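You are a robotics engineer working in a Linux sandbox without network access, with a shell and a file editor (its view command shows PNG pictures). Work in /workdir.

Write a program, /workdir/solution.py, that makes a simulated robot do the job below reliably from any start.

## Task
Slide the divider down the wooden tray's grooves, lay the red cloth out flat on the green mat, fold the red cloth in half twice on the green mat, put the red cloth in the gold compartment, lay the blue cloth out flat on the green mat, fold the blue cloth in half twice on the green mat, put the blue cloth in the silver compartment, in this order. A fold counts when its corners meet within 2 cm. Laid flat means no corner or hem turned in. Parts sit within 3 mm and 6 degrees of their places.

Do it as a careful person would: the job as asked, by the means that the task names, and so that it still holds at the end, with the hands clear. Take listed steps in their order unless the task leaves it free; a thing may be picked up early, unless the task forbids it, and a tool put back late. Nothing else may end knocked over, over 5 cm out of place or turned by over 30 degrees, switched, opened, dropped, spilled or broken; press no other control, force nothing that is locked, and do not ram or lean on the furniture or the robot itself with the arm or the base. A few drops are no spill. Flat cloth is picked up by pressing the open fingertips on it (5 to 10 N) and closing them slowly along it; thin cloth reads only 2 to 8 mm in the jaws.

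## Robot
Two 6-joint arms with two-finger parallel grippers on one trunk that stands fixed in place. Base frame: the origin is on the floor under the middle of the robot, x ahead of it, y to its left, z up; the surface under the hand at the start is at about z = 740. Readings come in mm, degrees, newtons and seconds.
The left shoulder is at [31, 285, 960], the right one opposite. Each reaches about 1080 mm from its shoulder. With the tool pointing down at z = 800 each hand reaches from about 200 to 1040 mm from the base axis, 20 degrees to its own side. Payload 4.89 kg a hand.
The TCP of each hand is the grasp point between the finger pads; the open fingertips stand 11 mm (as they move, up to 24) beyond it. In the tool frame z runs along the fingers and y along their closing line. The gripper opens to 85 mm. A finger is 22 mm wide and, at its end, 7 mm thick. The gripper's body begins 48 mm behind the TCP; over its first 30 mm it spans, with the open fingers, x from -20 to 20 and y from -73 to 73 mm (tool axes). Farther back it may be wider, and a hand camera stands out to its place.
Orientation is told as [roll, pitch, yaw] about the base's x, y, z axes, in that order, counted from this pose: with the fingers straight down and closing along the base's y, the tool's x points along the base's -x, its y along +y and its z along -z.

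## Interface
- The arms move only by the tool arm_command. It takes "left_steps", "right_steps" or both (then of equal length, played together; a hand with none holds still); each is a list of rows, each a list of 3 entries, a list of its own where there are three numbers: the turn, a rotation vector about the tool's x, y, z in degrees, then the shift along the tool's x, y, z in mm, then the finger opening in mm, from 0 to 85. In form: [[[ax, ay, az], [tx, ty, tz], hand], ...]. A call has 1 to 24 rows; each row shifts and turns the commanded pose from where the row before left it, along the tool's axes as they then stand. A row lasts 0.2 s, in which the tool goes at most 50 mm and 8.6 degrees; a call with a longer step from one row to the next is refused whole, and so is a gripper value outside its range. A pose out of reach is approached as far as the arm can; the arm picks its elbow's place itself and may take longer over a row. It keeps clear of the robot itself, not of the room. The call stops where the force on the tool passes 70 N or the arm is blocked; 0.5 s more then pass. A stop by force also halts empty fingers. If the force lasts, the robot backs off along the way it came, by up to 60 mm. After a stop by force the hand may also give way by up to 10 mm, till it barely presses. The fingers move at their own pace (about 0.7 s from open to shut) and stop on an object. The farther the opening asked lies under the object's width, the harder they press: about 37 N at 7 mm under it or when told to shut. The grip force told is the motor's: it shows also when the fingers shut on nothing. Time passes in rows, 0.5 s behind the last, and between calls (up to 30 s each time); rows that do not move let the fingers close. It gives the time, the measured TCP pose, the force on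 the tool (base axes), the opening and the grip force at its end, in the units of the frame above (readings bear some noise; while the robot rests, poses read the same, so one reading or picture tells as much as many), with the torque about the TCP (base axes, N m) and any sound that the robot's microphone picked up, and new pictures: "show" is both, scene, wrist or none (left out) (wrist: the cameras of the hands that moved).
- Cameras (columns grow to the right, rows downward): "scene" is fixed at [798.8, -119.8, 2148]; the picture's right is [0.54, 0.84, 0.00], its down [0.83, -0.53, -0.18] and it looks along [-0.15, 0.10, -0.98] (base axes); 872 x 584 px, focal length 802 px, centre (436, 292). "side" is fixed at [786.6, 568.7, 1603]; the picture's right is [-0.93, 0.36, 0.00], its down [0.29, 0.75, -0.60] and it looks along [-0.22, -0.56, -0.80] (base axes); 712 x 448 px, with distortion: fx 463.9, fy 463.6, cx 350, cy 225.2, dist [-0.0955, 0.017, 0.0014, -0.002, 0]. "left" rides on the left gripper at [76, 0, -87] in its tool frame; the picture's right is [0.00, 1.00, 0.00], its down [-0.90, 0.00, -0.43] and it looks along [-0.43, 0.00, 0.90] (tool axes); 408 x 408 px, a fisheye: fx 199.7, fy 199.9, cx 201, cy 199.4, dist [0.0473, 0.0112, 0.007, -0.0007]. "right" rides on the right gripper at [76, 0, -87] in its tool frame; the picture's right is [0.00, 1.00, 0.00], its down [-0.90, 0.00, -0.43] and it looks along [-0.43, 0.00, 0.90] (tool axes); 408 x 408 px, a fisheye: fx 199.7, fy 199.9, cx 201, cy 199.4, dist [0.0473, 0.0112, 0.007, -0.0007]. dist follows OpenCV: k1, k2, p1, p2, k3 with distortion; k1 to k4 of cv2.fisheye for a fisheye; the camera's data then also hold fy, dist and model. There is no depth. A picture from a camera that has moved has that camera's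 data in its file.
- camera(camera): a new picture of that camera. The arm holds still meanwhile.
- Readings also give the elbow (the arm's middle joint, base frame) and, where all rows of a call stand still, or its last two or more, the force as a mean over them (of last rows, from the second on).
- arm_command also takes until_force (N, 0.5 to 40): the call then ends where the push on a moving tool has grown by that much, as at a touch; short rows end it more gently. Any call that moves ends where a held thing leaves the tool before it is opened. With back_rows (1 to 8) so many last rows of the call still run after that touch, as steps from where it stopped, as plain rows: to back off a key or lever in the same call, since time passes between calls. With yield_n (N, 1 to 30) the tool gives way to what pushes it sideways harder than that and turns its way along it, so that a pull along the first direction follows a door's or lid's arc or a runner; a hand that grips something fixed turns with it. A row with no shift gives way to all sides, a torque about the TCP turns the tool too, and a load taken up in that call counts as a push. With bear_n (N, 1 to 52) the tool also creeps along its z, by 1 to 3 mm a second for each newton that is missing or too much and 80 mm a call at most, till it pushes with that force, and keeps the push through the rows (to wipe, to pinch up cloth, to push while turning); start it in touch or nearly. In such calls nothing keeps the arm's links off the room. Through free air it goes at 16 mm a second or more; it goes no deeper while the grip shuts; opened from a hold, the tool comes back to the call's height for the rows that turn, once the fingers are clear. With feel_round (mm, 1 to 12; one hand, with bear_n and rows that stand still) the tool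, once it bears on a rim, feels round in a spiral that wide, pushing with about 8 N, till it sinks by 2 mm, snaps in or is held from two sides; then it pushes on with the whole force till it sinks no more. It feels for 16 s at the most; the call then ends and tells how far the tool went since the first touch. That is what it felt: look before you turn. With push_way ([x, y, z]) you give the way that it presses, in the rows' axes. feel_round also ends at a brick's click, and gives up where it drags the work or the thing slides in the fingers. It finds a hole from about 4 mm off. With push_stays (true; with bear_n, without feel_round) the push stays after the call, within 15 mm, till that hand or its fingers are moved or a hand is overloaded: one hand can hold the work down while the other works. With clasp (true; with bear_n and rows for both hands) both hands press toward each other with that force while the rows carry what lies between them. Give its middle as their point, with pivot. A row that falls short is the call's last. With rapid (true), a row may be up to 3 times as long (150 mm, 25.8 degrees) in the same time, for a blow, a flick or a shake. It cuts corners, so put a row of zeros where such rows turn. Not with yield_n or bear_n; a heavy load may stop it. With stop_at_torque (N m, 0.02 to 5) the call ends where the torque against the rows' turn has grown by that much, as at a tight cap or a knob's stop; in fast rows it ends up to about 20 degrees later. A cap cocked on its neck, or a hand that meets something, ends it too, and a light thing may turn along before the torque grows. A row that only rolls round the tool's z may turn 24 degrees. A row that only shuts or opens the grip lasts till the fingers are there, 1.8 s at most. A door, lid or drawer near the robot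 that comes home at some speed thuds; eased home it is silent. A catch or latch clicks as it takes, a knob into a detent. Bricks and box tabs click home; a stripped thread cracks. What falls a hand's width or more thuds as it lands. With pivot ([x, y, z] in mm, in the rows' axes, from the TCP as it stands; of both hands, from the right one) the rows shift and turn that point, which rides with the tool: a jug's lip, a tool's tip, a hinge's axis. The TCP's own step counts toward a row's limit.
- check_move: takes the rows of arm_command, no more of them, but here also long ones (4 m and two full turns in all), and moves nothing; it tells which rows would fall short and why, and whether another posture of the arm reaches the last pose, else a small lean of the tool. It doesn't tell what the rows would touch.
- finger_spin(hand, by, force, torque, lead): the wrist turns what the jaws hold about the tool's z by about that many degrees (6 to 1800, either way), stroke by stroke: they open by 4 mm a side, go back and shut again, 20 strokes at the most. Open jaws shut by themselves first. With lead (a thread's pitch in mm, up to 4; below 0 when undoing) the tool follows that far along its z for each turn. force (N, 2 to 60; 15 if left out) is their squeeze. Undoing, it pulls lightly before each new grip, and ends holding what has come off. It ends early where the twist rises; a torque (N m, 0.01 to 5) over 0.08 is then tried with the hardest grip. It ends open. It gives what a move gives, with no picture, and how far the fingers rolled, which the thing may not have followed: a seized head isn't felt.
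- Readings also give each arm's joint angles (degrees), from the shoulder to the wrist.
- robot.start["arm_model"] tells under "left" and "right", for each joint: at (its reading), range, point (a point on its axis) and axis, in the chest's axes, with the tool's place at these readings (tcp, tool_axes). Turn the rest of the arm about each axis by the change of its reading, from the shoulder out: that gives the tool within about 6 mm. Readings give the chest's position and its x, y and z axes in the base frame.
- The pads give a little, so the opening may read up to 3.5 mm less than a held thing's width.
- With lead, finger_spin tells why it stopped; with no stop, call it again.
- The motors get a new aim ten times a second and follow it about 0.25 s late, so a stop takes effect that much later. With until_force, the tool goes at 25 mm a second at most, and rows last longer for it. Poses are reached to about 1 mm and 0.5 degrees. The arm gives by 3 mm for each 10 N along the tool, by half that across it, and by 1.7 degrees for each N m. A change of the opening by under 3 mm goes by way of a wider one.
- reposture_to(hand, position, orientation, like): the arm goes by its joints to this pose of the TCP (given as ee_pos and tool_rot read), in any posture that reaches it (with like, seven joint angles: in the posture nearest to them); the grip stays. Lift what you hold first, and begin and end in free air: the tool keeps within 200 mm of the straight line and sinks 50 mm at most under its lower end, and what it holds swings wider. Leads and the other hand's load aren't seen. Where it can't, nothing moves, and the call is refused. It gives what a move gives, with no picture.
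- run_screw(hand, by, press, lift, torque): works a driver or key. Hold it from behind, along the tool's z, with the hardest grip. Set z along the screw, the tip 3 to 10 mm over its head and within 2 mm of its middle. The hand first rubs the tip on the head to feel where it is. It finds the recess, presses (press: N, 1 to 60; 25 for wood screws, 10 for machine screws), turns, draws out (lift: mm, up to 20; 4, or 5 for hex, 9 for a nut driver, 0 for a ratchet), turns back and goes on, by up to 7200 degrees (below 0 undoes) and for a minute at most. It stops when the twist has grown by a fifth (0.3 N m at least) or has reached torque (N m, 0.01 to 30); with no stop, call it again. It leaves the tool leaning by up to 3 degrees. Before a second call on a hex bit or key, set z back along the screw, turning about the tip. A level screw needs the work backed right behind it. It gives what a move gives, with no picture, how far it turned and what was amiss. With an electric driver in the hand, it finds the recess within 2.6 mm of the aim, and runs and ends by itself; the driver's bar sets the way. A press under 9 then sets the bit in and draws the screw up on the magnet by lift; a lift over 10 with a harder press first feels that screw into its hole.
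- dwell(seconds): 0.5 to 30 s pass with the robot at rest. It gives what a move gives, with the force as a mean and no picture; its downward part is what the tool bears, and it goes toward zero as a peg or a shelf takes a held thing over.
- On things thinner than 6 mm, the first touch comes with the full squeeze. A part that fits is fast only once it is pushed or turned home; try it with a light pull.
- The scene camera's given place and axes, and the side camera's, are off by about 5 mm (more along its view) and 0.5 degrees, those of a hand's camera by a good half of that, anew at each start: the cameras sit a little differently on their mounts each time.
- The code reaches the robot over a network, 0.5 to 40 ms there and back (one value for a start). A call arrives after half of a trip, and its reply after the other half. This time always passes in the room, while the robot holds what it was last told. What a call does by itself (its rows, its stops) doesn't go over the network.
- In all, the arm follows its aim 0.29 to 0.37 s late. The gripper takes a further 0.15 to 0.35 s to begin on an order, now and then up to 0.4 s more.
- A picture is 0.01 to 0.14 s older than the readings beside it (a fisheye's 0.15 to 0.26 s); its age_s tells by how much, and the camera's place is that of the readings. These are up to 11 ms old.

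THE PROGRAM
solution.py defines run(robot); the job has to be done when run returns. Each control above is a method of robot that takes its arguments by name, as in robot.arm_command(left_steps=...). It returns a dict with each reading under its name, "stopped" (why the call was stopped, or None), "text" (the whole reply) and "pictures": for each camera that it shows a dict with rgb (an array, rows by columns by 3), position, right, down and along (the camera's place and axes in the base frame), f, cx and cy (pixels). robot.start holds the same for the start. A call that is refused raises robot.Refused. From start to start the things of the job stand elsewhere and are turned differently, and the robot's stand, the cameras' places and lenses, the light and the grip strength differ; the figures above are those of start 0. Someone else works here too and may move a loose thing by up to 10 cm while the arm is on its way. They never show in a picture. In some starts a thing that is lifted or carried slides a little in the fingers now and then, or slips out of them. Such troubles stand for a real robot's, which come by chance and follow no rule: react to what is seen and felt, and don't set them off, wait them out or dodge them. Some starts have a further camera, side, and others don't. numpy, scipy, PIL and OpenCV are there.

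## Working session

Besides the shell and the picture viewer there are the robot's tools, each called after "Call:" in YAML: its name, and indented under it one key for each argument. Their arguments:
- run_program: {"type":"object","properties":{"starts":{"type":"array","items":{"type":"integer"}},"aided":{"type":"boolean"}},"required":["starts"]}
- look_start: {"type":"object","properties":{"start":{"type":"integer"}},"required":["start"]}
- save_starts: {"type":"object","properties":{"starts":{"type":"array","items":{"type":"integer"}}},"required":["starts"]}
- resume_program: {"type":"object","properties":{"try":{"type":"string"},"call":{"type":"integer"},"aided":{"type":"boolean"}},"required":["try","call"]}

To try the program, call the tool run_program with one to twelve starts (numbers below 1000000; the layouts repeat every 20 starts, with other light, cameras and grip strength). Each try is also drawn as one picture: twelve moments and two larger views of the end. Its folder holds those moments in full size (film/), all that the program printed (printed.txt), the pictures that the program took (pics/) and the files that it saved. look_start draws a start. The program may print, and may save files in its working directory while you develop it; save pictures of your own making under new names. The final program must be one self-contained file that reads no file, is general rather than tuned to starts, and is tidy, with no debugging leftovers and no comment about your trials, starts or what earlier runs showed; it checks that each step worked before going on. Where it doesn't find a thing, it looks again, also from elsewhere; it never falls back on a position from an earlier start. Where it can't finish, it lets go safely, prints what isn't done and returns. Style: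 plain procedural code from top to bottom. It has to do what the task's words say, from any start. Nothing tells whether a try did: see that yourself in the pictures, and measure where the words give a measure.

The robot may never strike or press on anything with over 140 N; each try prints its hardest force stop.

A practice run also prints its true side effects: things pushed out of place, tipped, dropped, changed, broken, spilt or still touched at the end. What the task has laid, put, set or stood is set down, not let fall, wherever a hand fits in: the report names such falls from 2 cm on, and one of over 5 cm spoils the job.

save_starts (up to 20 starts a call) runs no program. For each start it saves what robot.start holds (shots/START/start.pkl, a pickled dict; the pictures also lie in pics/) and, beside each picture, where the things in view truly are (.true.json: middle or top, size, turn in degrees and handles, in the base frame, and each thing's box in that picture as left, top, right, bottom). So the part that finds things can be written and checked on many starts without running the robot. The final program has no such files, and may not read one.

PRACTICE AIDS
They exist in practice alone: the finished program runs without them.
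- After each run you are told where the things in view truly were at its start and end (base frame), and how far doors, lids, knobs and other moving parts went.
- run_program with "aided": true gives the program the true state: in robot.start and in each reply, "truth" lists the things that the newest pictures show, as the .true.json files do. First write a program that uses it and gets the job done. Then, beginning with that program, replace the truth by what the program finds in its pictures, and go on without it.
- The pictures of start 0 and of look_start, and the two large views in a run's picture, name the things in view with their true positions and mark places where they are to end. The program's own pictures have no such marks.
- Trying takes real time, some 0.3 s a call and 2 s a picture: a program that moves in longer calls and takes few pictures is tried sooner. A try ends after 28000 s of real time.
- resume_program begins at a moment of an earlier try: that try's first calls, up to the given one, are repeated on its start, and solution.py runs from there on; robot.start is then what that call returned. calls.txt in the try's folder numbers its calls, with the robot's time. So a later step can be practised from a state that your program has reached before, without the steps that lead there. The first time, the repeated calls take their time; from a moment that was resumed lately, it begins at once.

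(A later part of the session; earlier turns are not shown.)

View /workdir/pics/a.png

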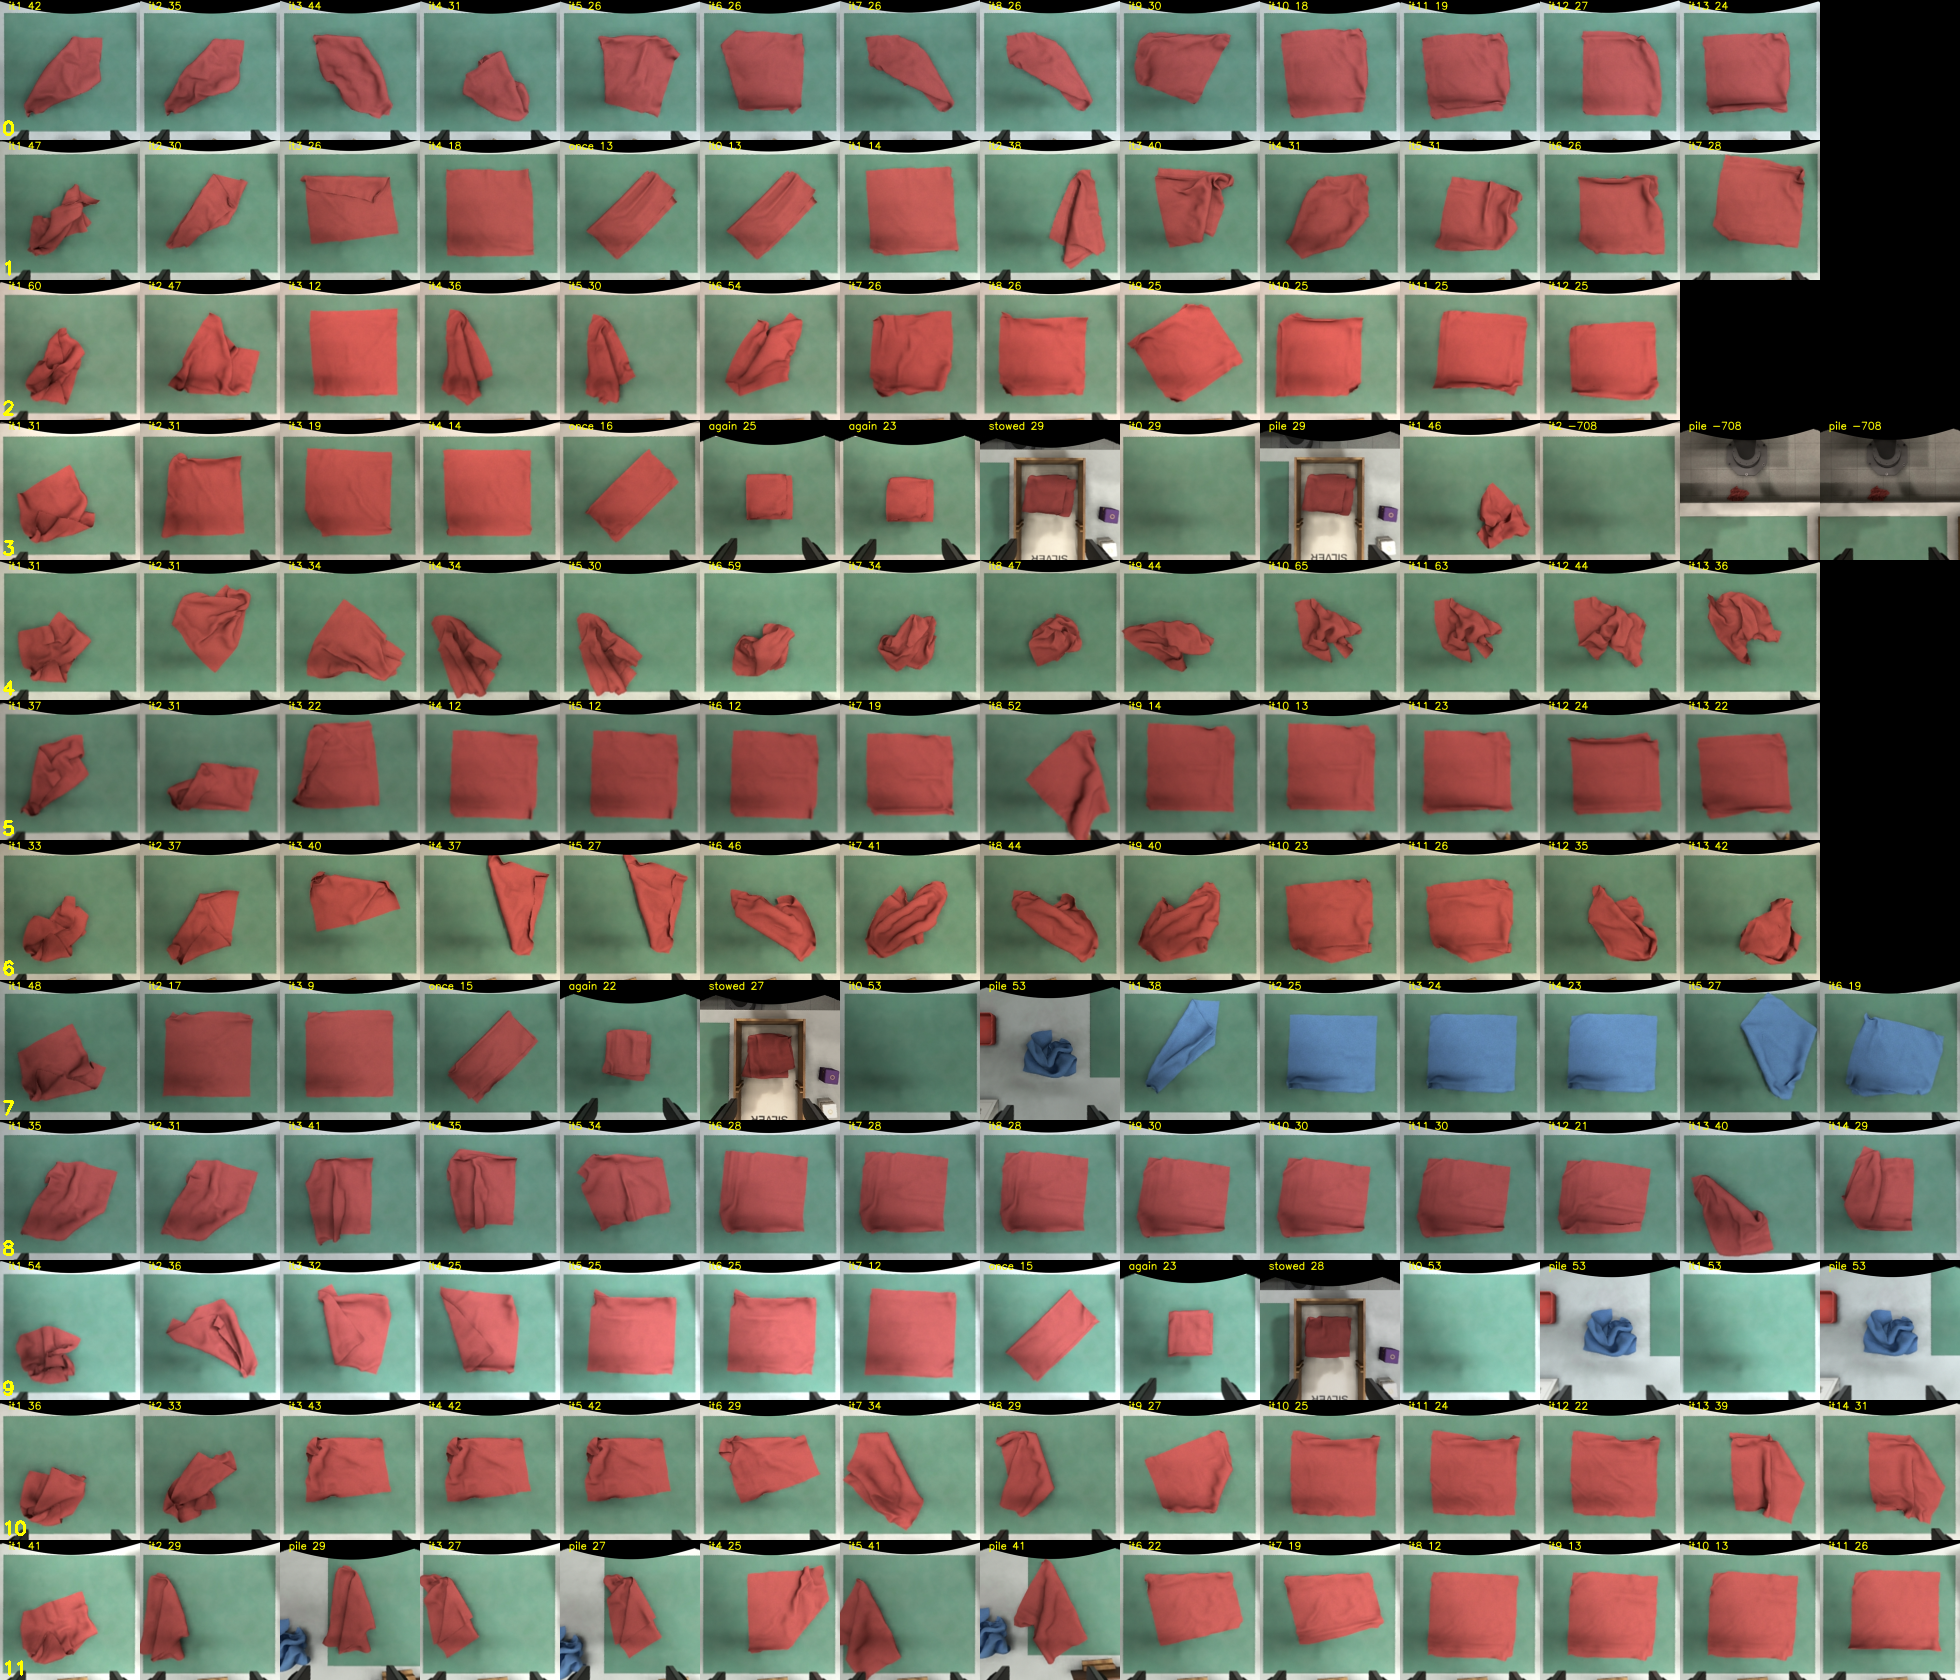

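```bash
cd /workdir; ls; wc -l src/*; cat src/a_base.py src/dbg.py
```

```text
T.py
__pycache__
build.sh
cr.py
dev
mock.py
mont.py
pics
pl.py
pp.py
runs
shots
solution.py
sq.py
src
start0
summ.py
tg.py
vm.py
  344 src/a_base.py
  558 src/b_cloth.py
  488 src/b_cloth_012.py
  251 src/c_tray.py
   41 src/dbg.py
   19 src/e10.py
   28 src/e13.py
   33 src/e9.py
   29 src/z_run.py
 1791 total
import re

import cv2
import numpy as np
from scipy.ndimage import gaussian_filter1d
from scipy.spatial.transform import Rotation
import time, pickle, traceback  #dbg

HANDS = ('left', 'right')
SIDE = {'left': 1, 'right': -1}
FINGERS_DOWN = np.diag([-1.0, 1.0, -1.0])
TIP = 25.0                      # fingertips beyond the TCP, fingers nearly shut
HALF_FINGER = 11.0
CAMERA_PLACE = np.array([76.0, 0.0, -87.0])
CAMERA_TILT = 25.5
TABLE = 740.0                   # until it has been felt
AHEAD = np.array([650.0, 0.0])

state = {}


def log(*a):  #dbg
    with open('log.txt', 'a') as f:  #dbg
        print('%6.1f' % state['reply']['clock'], *[short(x) for x in a], file=f)  #dbg


# ---------------------------------------------------------------- geometry

def unit(v):
    return np.asarray(v, float) / np.linalg.norm(v)


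def across(v):
    return np.array([-v[1], v[0]])


def at(xy, z):
    return np.array([xy[0], xy[1], z], float)


def heading(degrees):
    return np.array([np.cos(np.radians(degrees)), np.sin(np.radians(degrees))])


def angle_of(v):
    return np.degrees(np.arctan2(v[1], v[0]))


def wrap(degrees, period=360.0, middle=0.0):
    return (degrees - middle + period / 2) % period - period / 2 + middle


def distance(a, b):
    return float(np.linalg.norm(np.asarray(a) - np.asarray(b)))


def tilted(axis, degrees):
    """Turn about a level axis."""
    return Rotation.from_rotvec(np.radians(degrees) * at(axis, 0)).as_matrix()


def yawed(degrees):
    return Rotation.from_euler('z', degrees, degrees=True).as_matrix()


def turned(v, degrees):
    return yawed(degrees)[:2, :2] @ v


def down(yaw):
    """Tool axes with the fingers pointing down."""
    return yawed(yaw) @ FINGERS_DOWN


def fit_line(points):
    """A point, the direction and the largest deviation of the best line."""
    middle = points.mean(0)
    way = np.linalg.svd(points - middle, full_matrices=False)[2][0]
    if way @ (points[-1] - points[0]) < 0:
        way = -way
    return middle, way, np.abs((points - middle) @ across(way)).max()


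def crossing(a, b):
    return a[0] + np.linalg.solve(np.c_[a[1], -b[1]], b[0] - a[0])[0] * a[1]


def area(outline):
    x, y = outline.T
    return 0.5 * np.sum(x * np.roll(y, -1) - y * np.roll(x, -1))


def bounding_box(points):
    """Middle, direction of the long sides, length and width."""
    middle, (a, b), turn = cv2.minAreaRect(points.astype(np.float32))
    return np.array(middle), heading(turn if a >= b else turn + 90), max(a, b), min(a, b)


# ---------------------------------------------------------------- moving

def measured(hand):
    reply = state['reply']
    turn = Rotation.from_euler('xyz', reply[hand + '_tool_rot'], degrees=True).as_matrix()
    return np.array(reply[hand + '_ee_pos'], float), turn @ FINGERS_DOWN


def place_of(hand):
    return state['aim'][hand][0]


def axes_of(hand):
    return state['aim'][hand][1]


def opening_of(hand):
    return state['reply'][hand + '_opening']


def fill_in(hand, way):
    """A waypoint is (place, axes, opening); None keeps the value before it."""
    last = (*state['aim'][hand], state['grip'][hand])
    full = [last]
    for point in way:
        last = tuple(old if new is None else new for old, new in zip(last, point))
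        full.append(last)
    return full


def rows_needed(a, b, step):
    turn = np.degrees(Rotation.from_matrix(a[1].T @ b[1]).magnitude())
    return max(1, int(np.ceil(max(distance(a[0], b[0]) / step, turn / 8.4))))


def rows_between(a, b, count):
    axes = a[1]
    turn = Rotation.from_matrix(axes.T @ b[1]).as_rotvec() / count
    shift = (np.asarray(b[0], float) - a[0]) / count
    rows = []
    for _ in range(count):
        rows.append([np.degrees(turn).tolist(), (axes.T @ shift).tolist(), float(b[2])])
        axes = axes @ Rotation.from_rotvec(turn).as_matrix()
    return rows


def move(ways, step=48.0, rest=0, **options):
    """Takes the hands together through their waypoints and returns why it stopped, or None."""
    full = {h: fill_in(h, list(way) + [(None, None, None)] * rest) for h, way in ways.items()}
    rows, legs = {h: [] for h in ways}, []
    for leg in range(len(next(iter(full.values()))) - 1):
        count = max(rows_needed(way[leg], way[leg + 1], step) for way in full.values())
        legs += [leg] * count
        for h, way in full.items():
            rows[h] += rows_between(way[leg], way[leg + 1], count)
    t0 = time.time()  #dbg
    for first in range(0, len(legs), 24):
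        reply = state['reply'] = state['robot'].arm_command(
            **{h + '_steps': r[first:first + 24] for h, r in rows.items()}, **options)
        if reply['stopped'] or 'out of reach' in reply['text']:
            break
    if reply.get('truth'): state['truth'] = reply['truth']  #dbg
    extra = [l for l in reply['text'].splitlines() if not l.startswith(('left_', 'right_', 'chest', 'clock', 'left joints', 'right joints'))]  #dbg
    log('move', len(legs), 'real %.0f' % (time.time() - t0), *['| %s e%s p%s r%s f%s o%s g%s' % (h[0], np.round(measured(h)[0] - full[h][-1][0]).astype(int).tolist(), np.round(reply[h + '_ee_pos'], 1).tolist(), np.round(reply[h + '_tool_rot']).astype(int).tolist(), np.round(reply[h + '_wrist_force']).astype(int).tolist(), reply[h + '_opening'], round(reply[h + '_gripper_force'])) for h in ways], *(['EXTRA'] + extra if extra else []))  #dbg
    row = re.search(r'stopped in row (\d+)', reply['text'])
    leg = legs[min(first + int(row.group(1)), len(legs)) - 1] if row else legs[-1]
    for h, way in full.items():
        place, axes, state['grip'][h] = way[leg + 1]
        if reply['stopped'] or 'out of reach' in reply['text']:
            place, axes = measured(h)
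        elif 'bear_n' in options:
            place = measured(h)[0]
        state['aim'][h] = (np.asarray(place, float), axes)
    if reply['stopped'] and 'left the tool' in reply['text']:
        move({h: way[leg + 1:] for h, way in full.items()}, step, **options)
        return 'slipped'
    return reply['stopped'] or ('out of reach' if 'out of reach' in reply['text'] else None)


def shifted(hand, xy=(0, 0), z=0.0, opening=None):
    return place_of(hand) + at(xy, z), None, opening


def parked(hand):
    return [520.0, 420.0 * SIDE[hand], 1000.0], down(-45 * SIDE[hand]), None


def other(hand):
    return 'right' if hand == 'left' else 'left'


def let_go():
    """Sets down whatever the hands hold, opens them and takes them clear."""
    holding = [h for h in HANDS if state['grip'][h] == 0 and opening_of(h) > 0.8]
    if holding:
        move({h: [(at(place_of(h), state['z'] + TIP + 15), None, None)] for h in holding}, step=5, until_force=5)
        move({h: [(None, None, 20)] for h in holding}, rest=1)
    move({h: [(at(place_of(h), max(place_of(h)[2], state['z'] + 200)), None, None), parked(h)] for h in HANDS})


# ---------------------------------------------------------------- pictures

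def project(picture, points):
    d = np.asarray(points, float) - picture['position']
    x, y, z = d @ picture['right'], d @ picture['down'], d @ picture['along']
    if picture.get('model') == 'fisheye':
        r = np.maximum(np.hypot(x, y), 1e-9)
        t = np.arctan2(r, z)
        k = picture['dist']
        scale = t * (1 + k[0] * t**2 + k[1] * t**4 + k[2] * t**6 + k[3] * t**8) / r
    else:
        scale = 1 / z
    u = picture['cx'] + picture['f'] * x * scale
    v = picture['cy'] + picture.get('fy', picture['f']) * y * scale
    return np.stack([u, v], -1)


def sample(picture, points):
    """The picture's colours at a grid of points in the base frame."""
    uv = project(picture, points).astype(np.float32)
    return cv2.remap(picture['rgb'], uv[..., 0], uv[..., 1], cv2.INTER_CUBIC).astype(np.float32)


def plane_view(picture, middle, way, along, aside, height):
    """A level plane this high over the mat, with rows along way and columns across it."""
    xy = middle + along[:, None, None] * way + aside[None, :, None] * across(way)
    return sample(picture, np.dstack([xy, np.full(xy.shape[:2], state['z'] + height)]))


def top_view(picture, middle, half, height):
    """1 mm a pixel, rows along x and columns along y."""
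    steps = np.arange(-half, half + 1.0)
    return plane_view(picture, middle, heading(0), steps, steps, height)


def outlines(mask, middle, least):
    """Outlines of the patches in a top view, anticlockwise in steps of 1 mm."""
    mask = cv2.morphologyEx(mask.astype(np.uint8), cv2.MORPH_OPEN, np.ones((3, 3), np.uint8))
    found = []
    for contour in cv2.findContours(mask, cv2.RETR_EXTERNAL, cv2.CHAIN_APPROX_NONE)[0]:
        if cv2.contourArea(contour) < least:
            continue
        points = contour[:, 0, ::-1] - len(mask) // 2 + np.asarray(middle, float)
        points = gaussian_filter1d(points if area(points) > 0 else points[::-1], 1.2, axis=0, mode='wrap')
        points = np.vstack([points, points[:1]])
        run = np.r_[0, np.cumsum(np.linalg.norm(np.diff(points, axis=0), axis=1))]
        steps = np.arange(0, run[-1])
        found.append(np.c_[np.interp(steps, run, points[:, 0]), np.interp(steps, run, points[:, 1])])
    return found


def coloured(picture, view, colour):
    """Where a view shows this colour."""
    r, g, b = cv2.split(cv2.GaussianBlur(view, (0, 0), 0.8) * picture['balance'])
    total = r + g + b + 25
    if colour == 'red':
        return (r - np.maximum(g, b) > 0.13 * total) & (g - b < 0.25 * (r - g))
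    if colour == 'blue':
        return (b - g > 0.035 * total) & (b - r > 0.11 * total)
    if colour == 'green':
        return (g - b > 0.015 * total) & (g - r > 0.07 * total)
    return (r - b > np.maximum(0.06 * total, 11)) & (g - b > 0.25 * (r - g)) & (r - g > 0.015 * total)


def tool_frame(picture):
    sin, cos = np.sin(np.radians(CAMERA_TILT)), np.cos(np.radians(CAMERA_TILT))
    x = -cos * picture['down'] - sin * picture['along']
    z = -sin * picture['down'] + cos * picture['along']
    axes = np.column_stack([x, picture['right'], z])
    return picture['position'] - axes @ CAMERA_PLACE, axes


def snap(camera):
    reply = state['robot'].camera(camera=camera)
    if reply.get('truth'): state['truth'] = reply['truth']  #dbg
    picture = dict(reply['pictures'][camera])
    for key in ('position', 'right', 'down', 'along'):
        picture[key] = np.array(picture[key], float)
    pixels = picture['rgb'].reshape(-1, 3).astype(np.float32)
    bright = pixels.max(1)
    pale = pixels[(bright > 80) & (bright < 250) & (bright - pixels.min(1) < 0.22 * bright)]
    white = np.median(pale, 0) if len(pale) > 500 else np.ones(3)
    picture['balance'] = (white.mean() / white).astype(np.float32)
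    if camera in state['mount']:
        picture['position'] += tool_frame(picture)[1] @ state['mount'][camera]
    return picture


def view_from(hand, xy, height, yaw=0.0):
    move({hand: [(at(xy, state['z'] + height), down(yaw), 85)], other(hand): [parked(other(hand))]}, rest=2)
    return snap(hand)


def search(finder, *what):
    """Looks over the table from one place after another until the finder has an answer."""
    for hand, y in (('left', 0), ('right', -200), ('left', 250), ('scene', 0)):
        if hand == 'scene':
            move({h: [parked(h)] for h in HANDS})
        picture = snap(hand) if hand == 'scene' else view_from(hand, AHEAD + [45, y], 350)
        found = finder(picture, *what)
        save(picture, 'search_' + finder.__name__)  #dbg
        log('SEARCH', finder.__name__, hand, y, found if found is None or len(found) < 5 else found.mean(0))  #dbg
        if found is not None:
            return found
    return None


def mount_error(picture):
    """How far a hand camera sits off its given place, judged by where it sees the open fingertips."""
    place, axes = tool_frame(picture)
    steps = np.arange(-12, 12.1, 0.2)
    normals, offsets = [], []
    for sign in (1, -1):
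        tip = np.array([9.1, sign * 46.0, 9.6])
        y, z = np.meshgrid(tip[1] + steps, tip[2] + steps)
        grey = sample(picture, place + np.stack([np.full_like(y, tip[0]), y, z], -1) @ axes.T)[..., 1]
        finger, ground = np.percentile(grey[:30], 15), np.median(grey[-10:])
        dark = grey < 0.4 * finger + 0.6 * ground
        wide = np.nonzero(dark.sum(1) > 17)[0]
        if ground < finger + 25 or not len(wide) or not 20 < wide.max() < len(steps) - 12:
            return None
        seen = tip + [0, steps[dark[wide.max() - 8]].mean(), steps[wide.max()]]
        ray = unit(seen - CAMERA_PLACE)
        normals.append(np.eye(3) - np.outer(ray, ray))
        offsets.append(normals[-1] @ (tip - CAMERA_PLACE))
    error = np.linalg.lstsq(np.vstack(normals), np.concatenate(offsets), rcond=None)[0]
    return error if np.linalg.norm(error) < 10 else None


def calibrate(hand):
    """Holds the open fingers over the plain mat to find the hand camera's true place."""
    for yaw in (-45, -90, 0):
        error = mount_error(view_from(hand, state['mat'], 110, yaw * SIDE[hand]))
        log('MOUNT', hand, error)  #dbg
        if error is not None:
            state['mount'][hand] = error
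            return


def begin(robot):
    state.update(robot=robot, reply=robot.start, z=TABLE, mount={}, dice=np.random.default_rng(0))
    state['aim'] = {h: measured(h) for h in HANDS}
    state['grip'] = {h: 85.0 for h in HANDS}
    state['truth'] = robot.start.get('truth') or []  #dbg


IDS = {(530.2, 182.0): 0, (530.0, 182.6): 1, (558.9, 203.3): 2, (680.9, 247.4): 3, (683.3, 234.6): 4, (526.0, 194.1): 5, (579.3, 181.5): 6, (397.5, 591.0): 7, (559.1, 234.7): 8, (583.7, 130.8): 9, (514.0, 223.3): 10, (542.5, 141.5): 11}  #dbg
def which(robot):  #dbg
    p = robot.start['left_ee_pos']  #dbg
    return IDS[min(IDS, key=lambda k: abs(k[0] - p[0]) + abs(k[1] - p[1]))]  #dbg
def truth(name):  #dbg
    return next((t for t in state['truth'] if t['name'] == name), None)  #dbg
def keep(picture, xy, colour, outline, tag, marks=()):  #dbg
    n = state['n'] = state.get('n', 0) + 1  #dbg
    t = truth(colour + ' cloth')  #dbg
    pickle.dump(dict(pic=picture, xy=xy, colour=colour, truth=t, tag=tag), open('v%02d.pkl' % n, 'wb'))  #dbg
    im = top_view(picture, xy, 280, 2)[:, :, ::-1].astype(np.uint8).copy()  #dbg
    for q in marks:  #dbg
        cv2.circle(im, tuple(int(v) for v in (q - xy + 280)[::-1]), 6, (0, 255, 255), 1)  #dbg
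    cv2.putText(im, '%s %s' % (tag, '%.0f' % (t['top_z'] - 741) if t else ''), (100, 92), 0, 1.0, (0, 255, 255), 2)  #dbg
    cv2.imwrite('v%02d.png' % n, im)  #dbg
    log('LOOK', n, tag, *(['area', area(outline), 'box', np.array(bounding_box(outline)[2:]), 'mid', bounding_box(outline)[0]] if outline is not None else []), *(['top', t['top_z']] if t else []))  #dbg
def film(hands, tag):  #dbg
    for h in hands:  #dbg
        pic = snap(h)  #dbg
        im = cv2.resize(pic['rgb'][140:270, 136:266, ::-1], (200, 200), interpolation=cv2.INTER_CUBIC)  #dbg
        im = (255 * (im / 255.0) ** 0.7).astype(np.uint8)  #dbg
        cv2.putText(im, '%s %s %.1f' % (h[0], tag, opening_of(h)), (2, 12), 0, 0.45, (0, 255, 255), 1)  #dbg
        n = state['c'] = state.get('c', 0) + 1  #dbg
        cv2.imwrite('c%02d_%s_%s.png' % (n, tag, h), im)  #dbg
def short(x):  #dbg
    if isinstance(x, (tuple, list)): return [short(y) for y in x]  #dbg
    return np.round(x, 3 if np.abs(x).max() <= 1 else 1).tolist() if isinstance(x, (np.ndarray, float, np.floating)) else x  #dbg
def save(picture, tag):  #dbg
    n = state['s'] = state.get('s', 0) + 1  #dbg
    pickle.dump(dict(pic=picture, z=state['z'], truth=state['truth']), open('s%02d_%s.pkl' % (n, tag), 'wb'))  #dbg
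def variant(name, *choices):  #dbg
    if 'rng' not in state: state['rng'] = np.random.default_rng(int(abs(sum(state['robot'].start['left_ee_pos']) + sum(state['robot'].start['right_ee_pos'])) * 1000))  #dbg
    c = choices[state['rng'].integers(len(choices))]  #dbg
    log('VARIANT', name, c)  #dbg
    return c  #dbg
def budget():  #dbg
    if state['reply']['clock'] > BUDGET: raise RuntimeError('budget')  #dbg
BUDGET = 380  #dbg
def side_view(far, aside):  #dbg
    move({'left': [(at(state['mat'] + heading(45) * (far - 25), state['z'] + 105), down(-135), 85)], 'right': [parked('right')]}, rest=1)  #dbg
    save(snap('left'), 'edge')  #dbg
```

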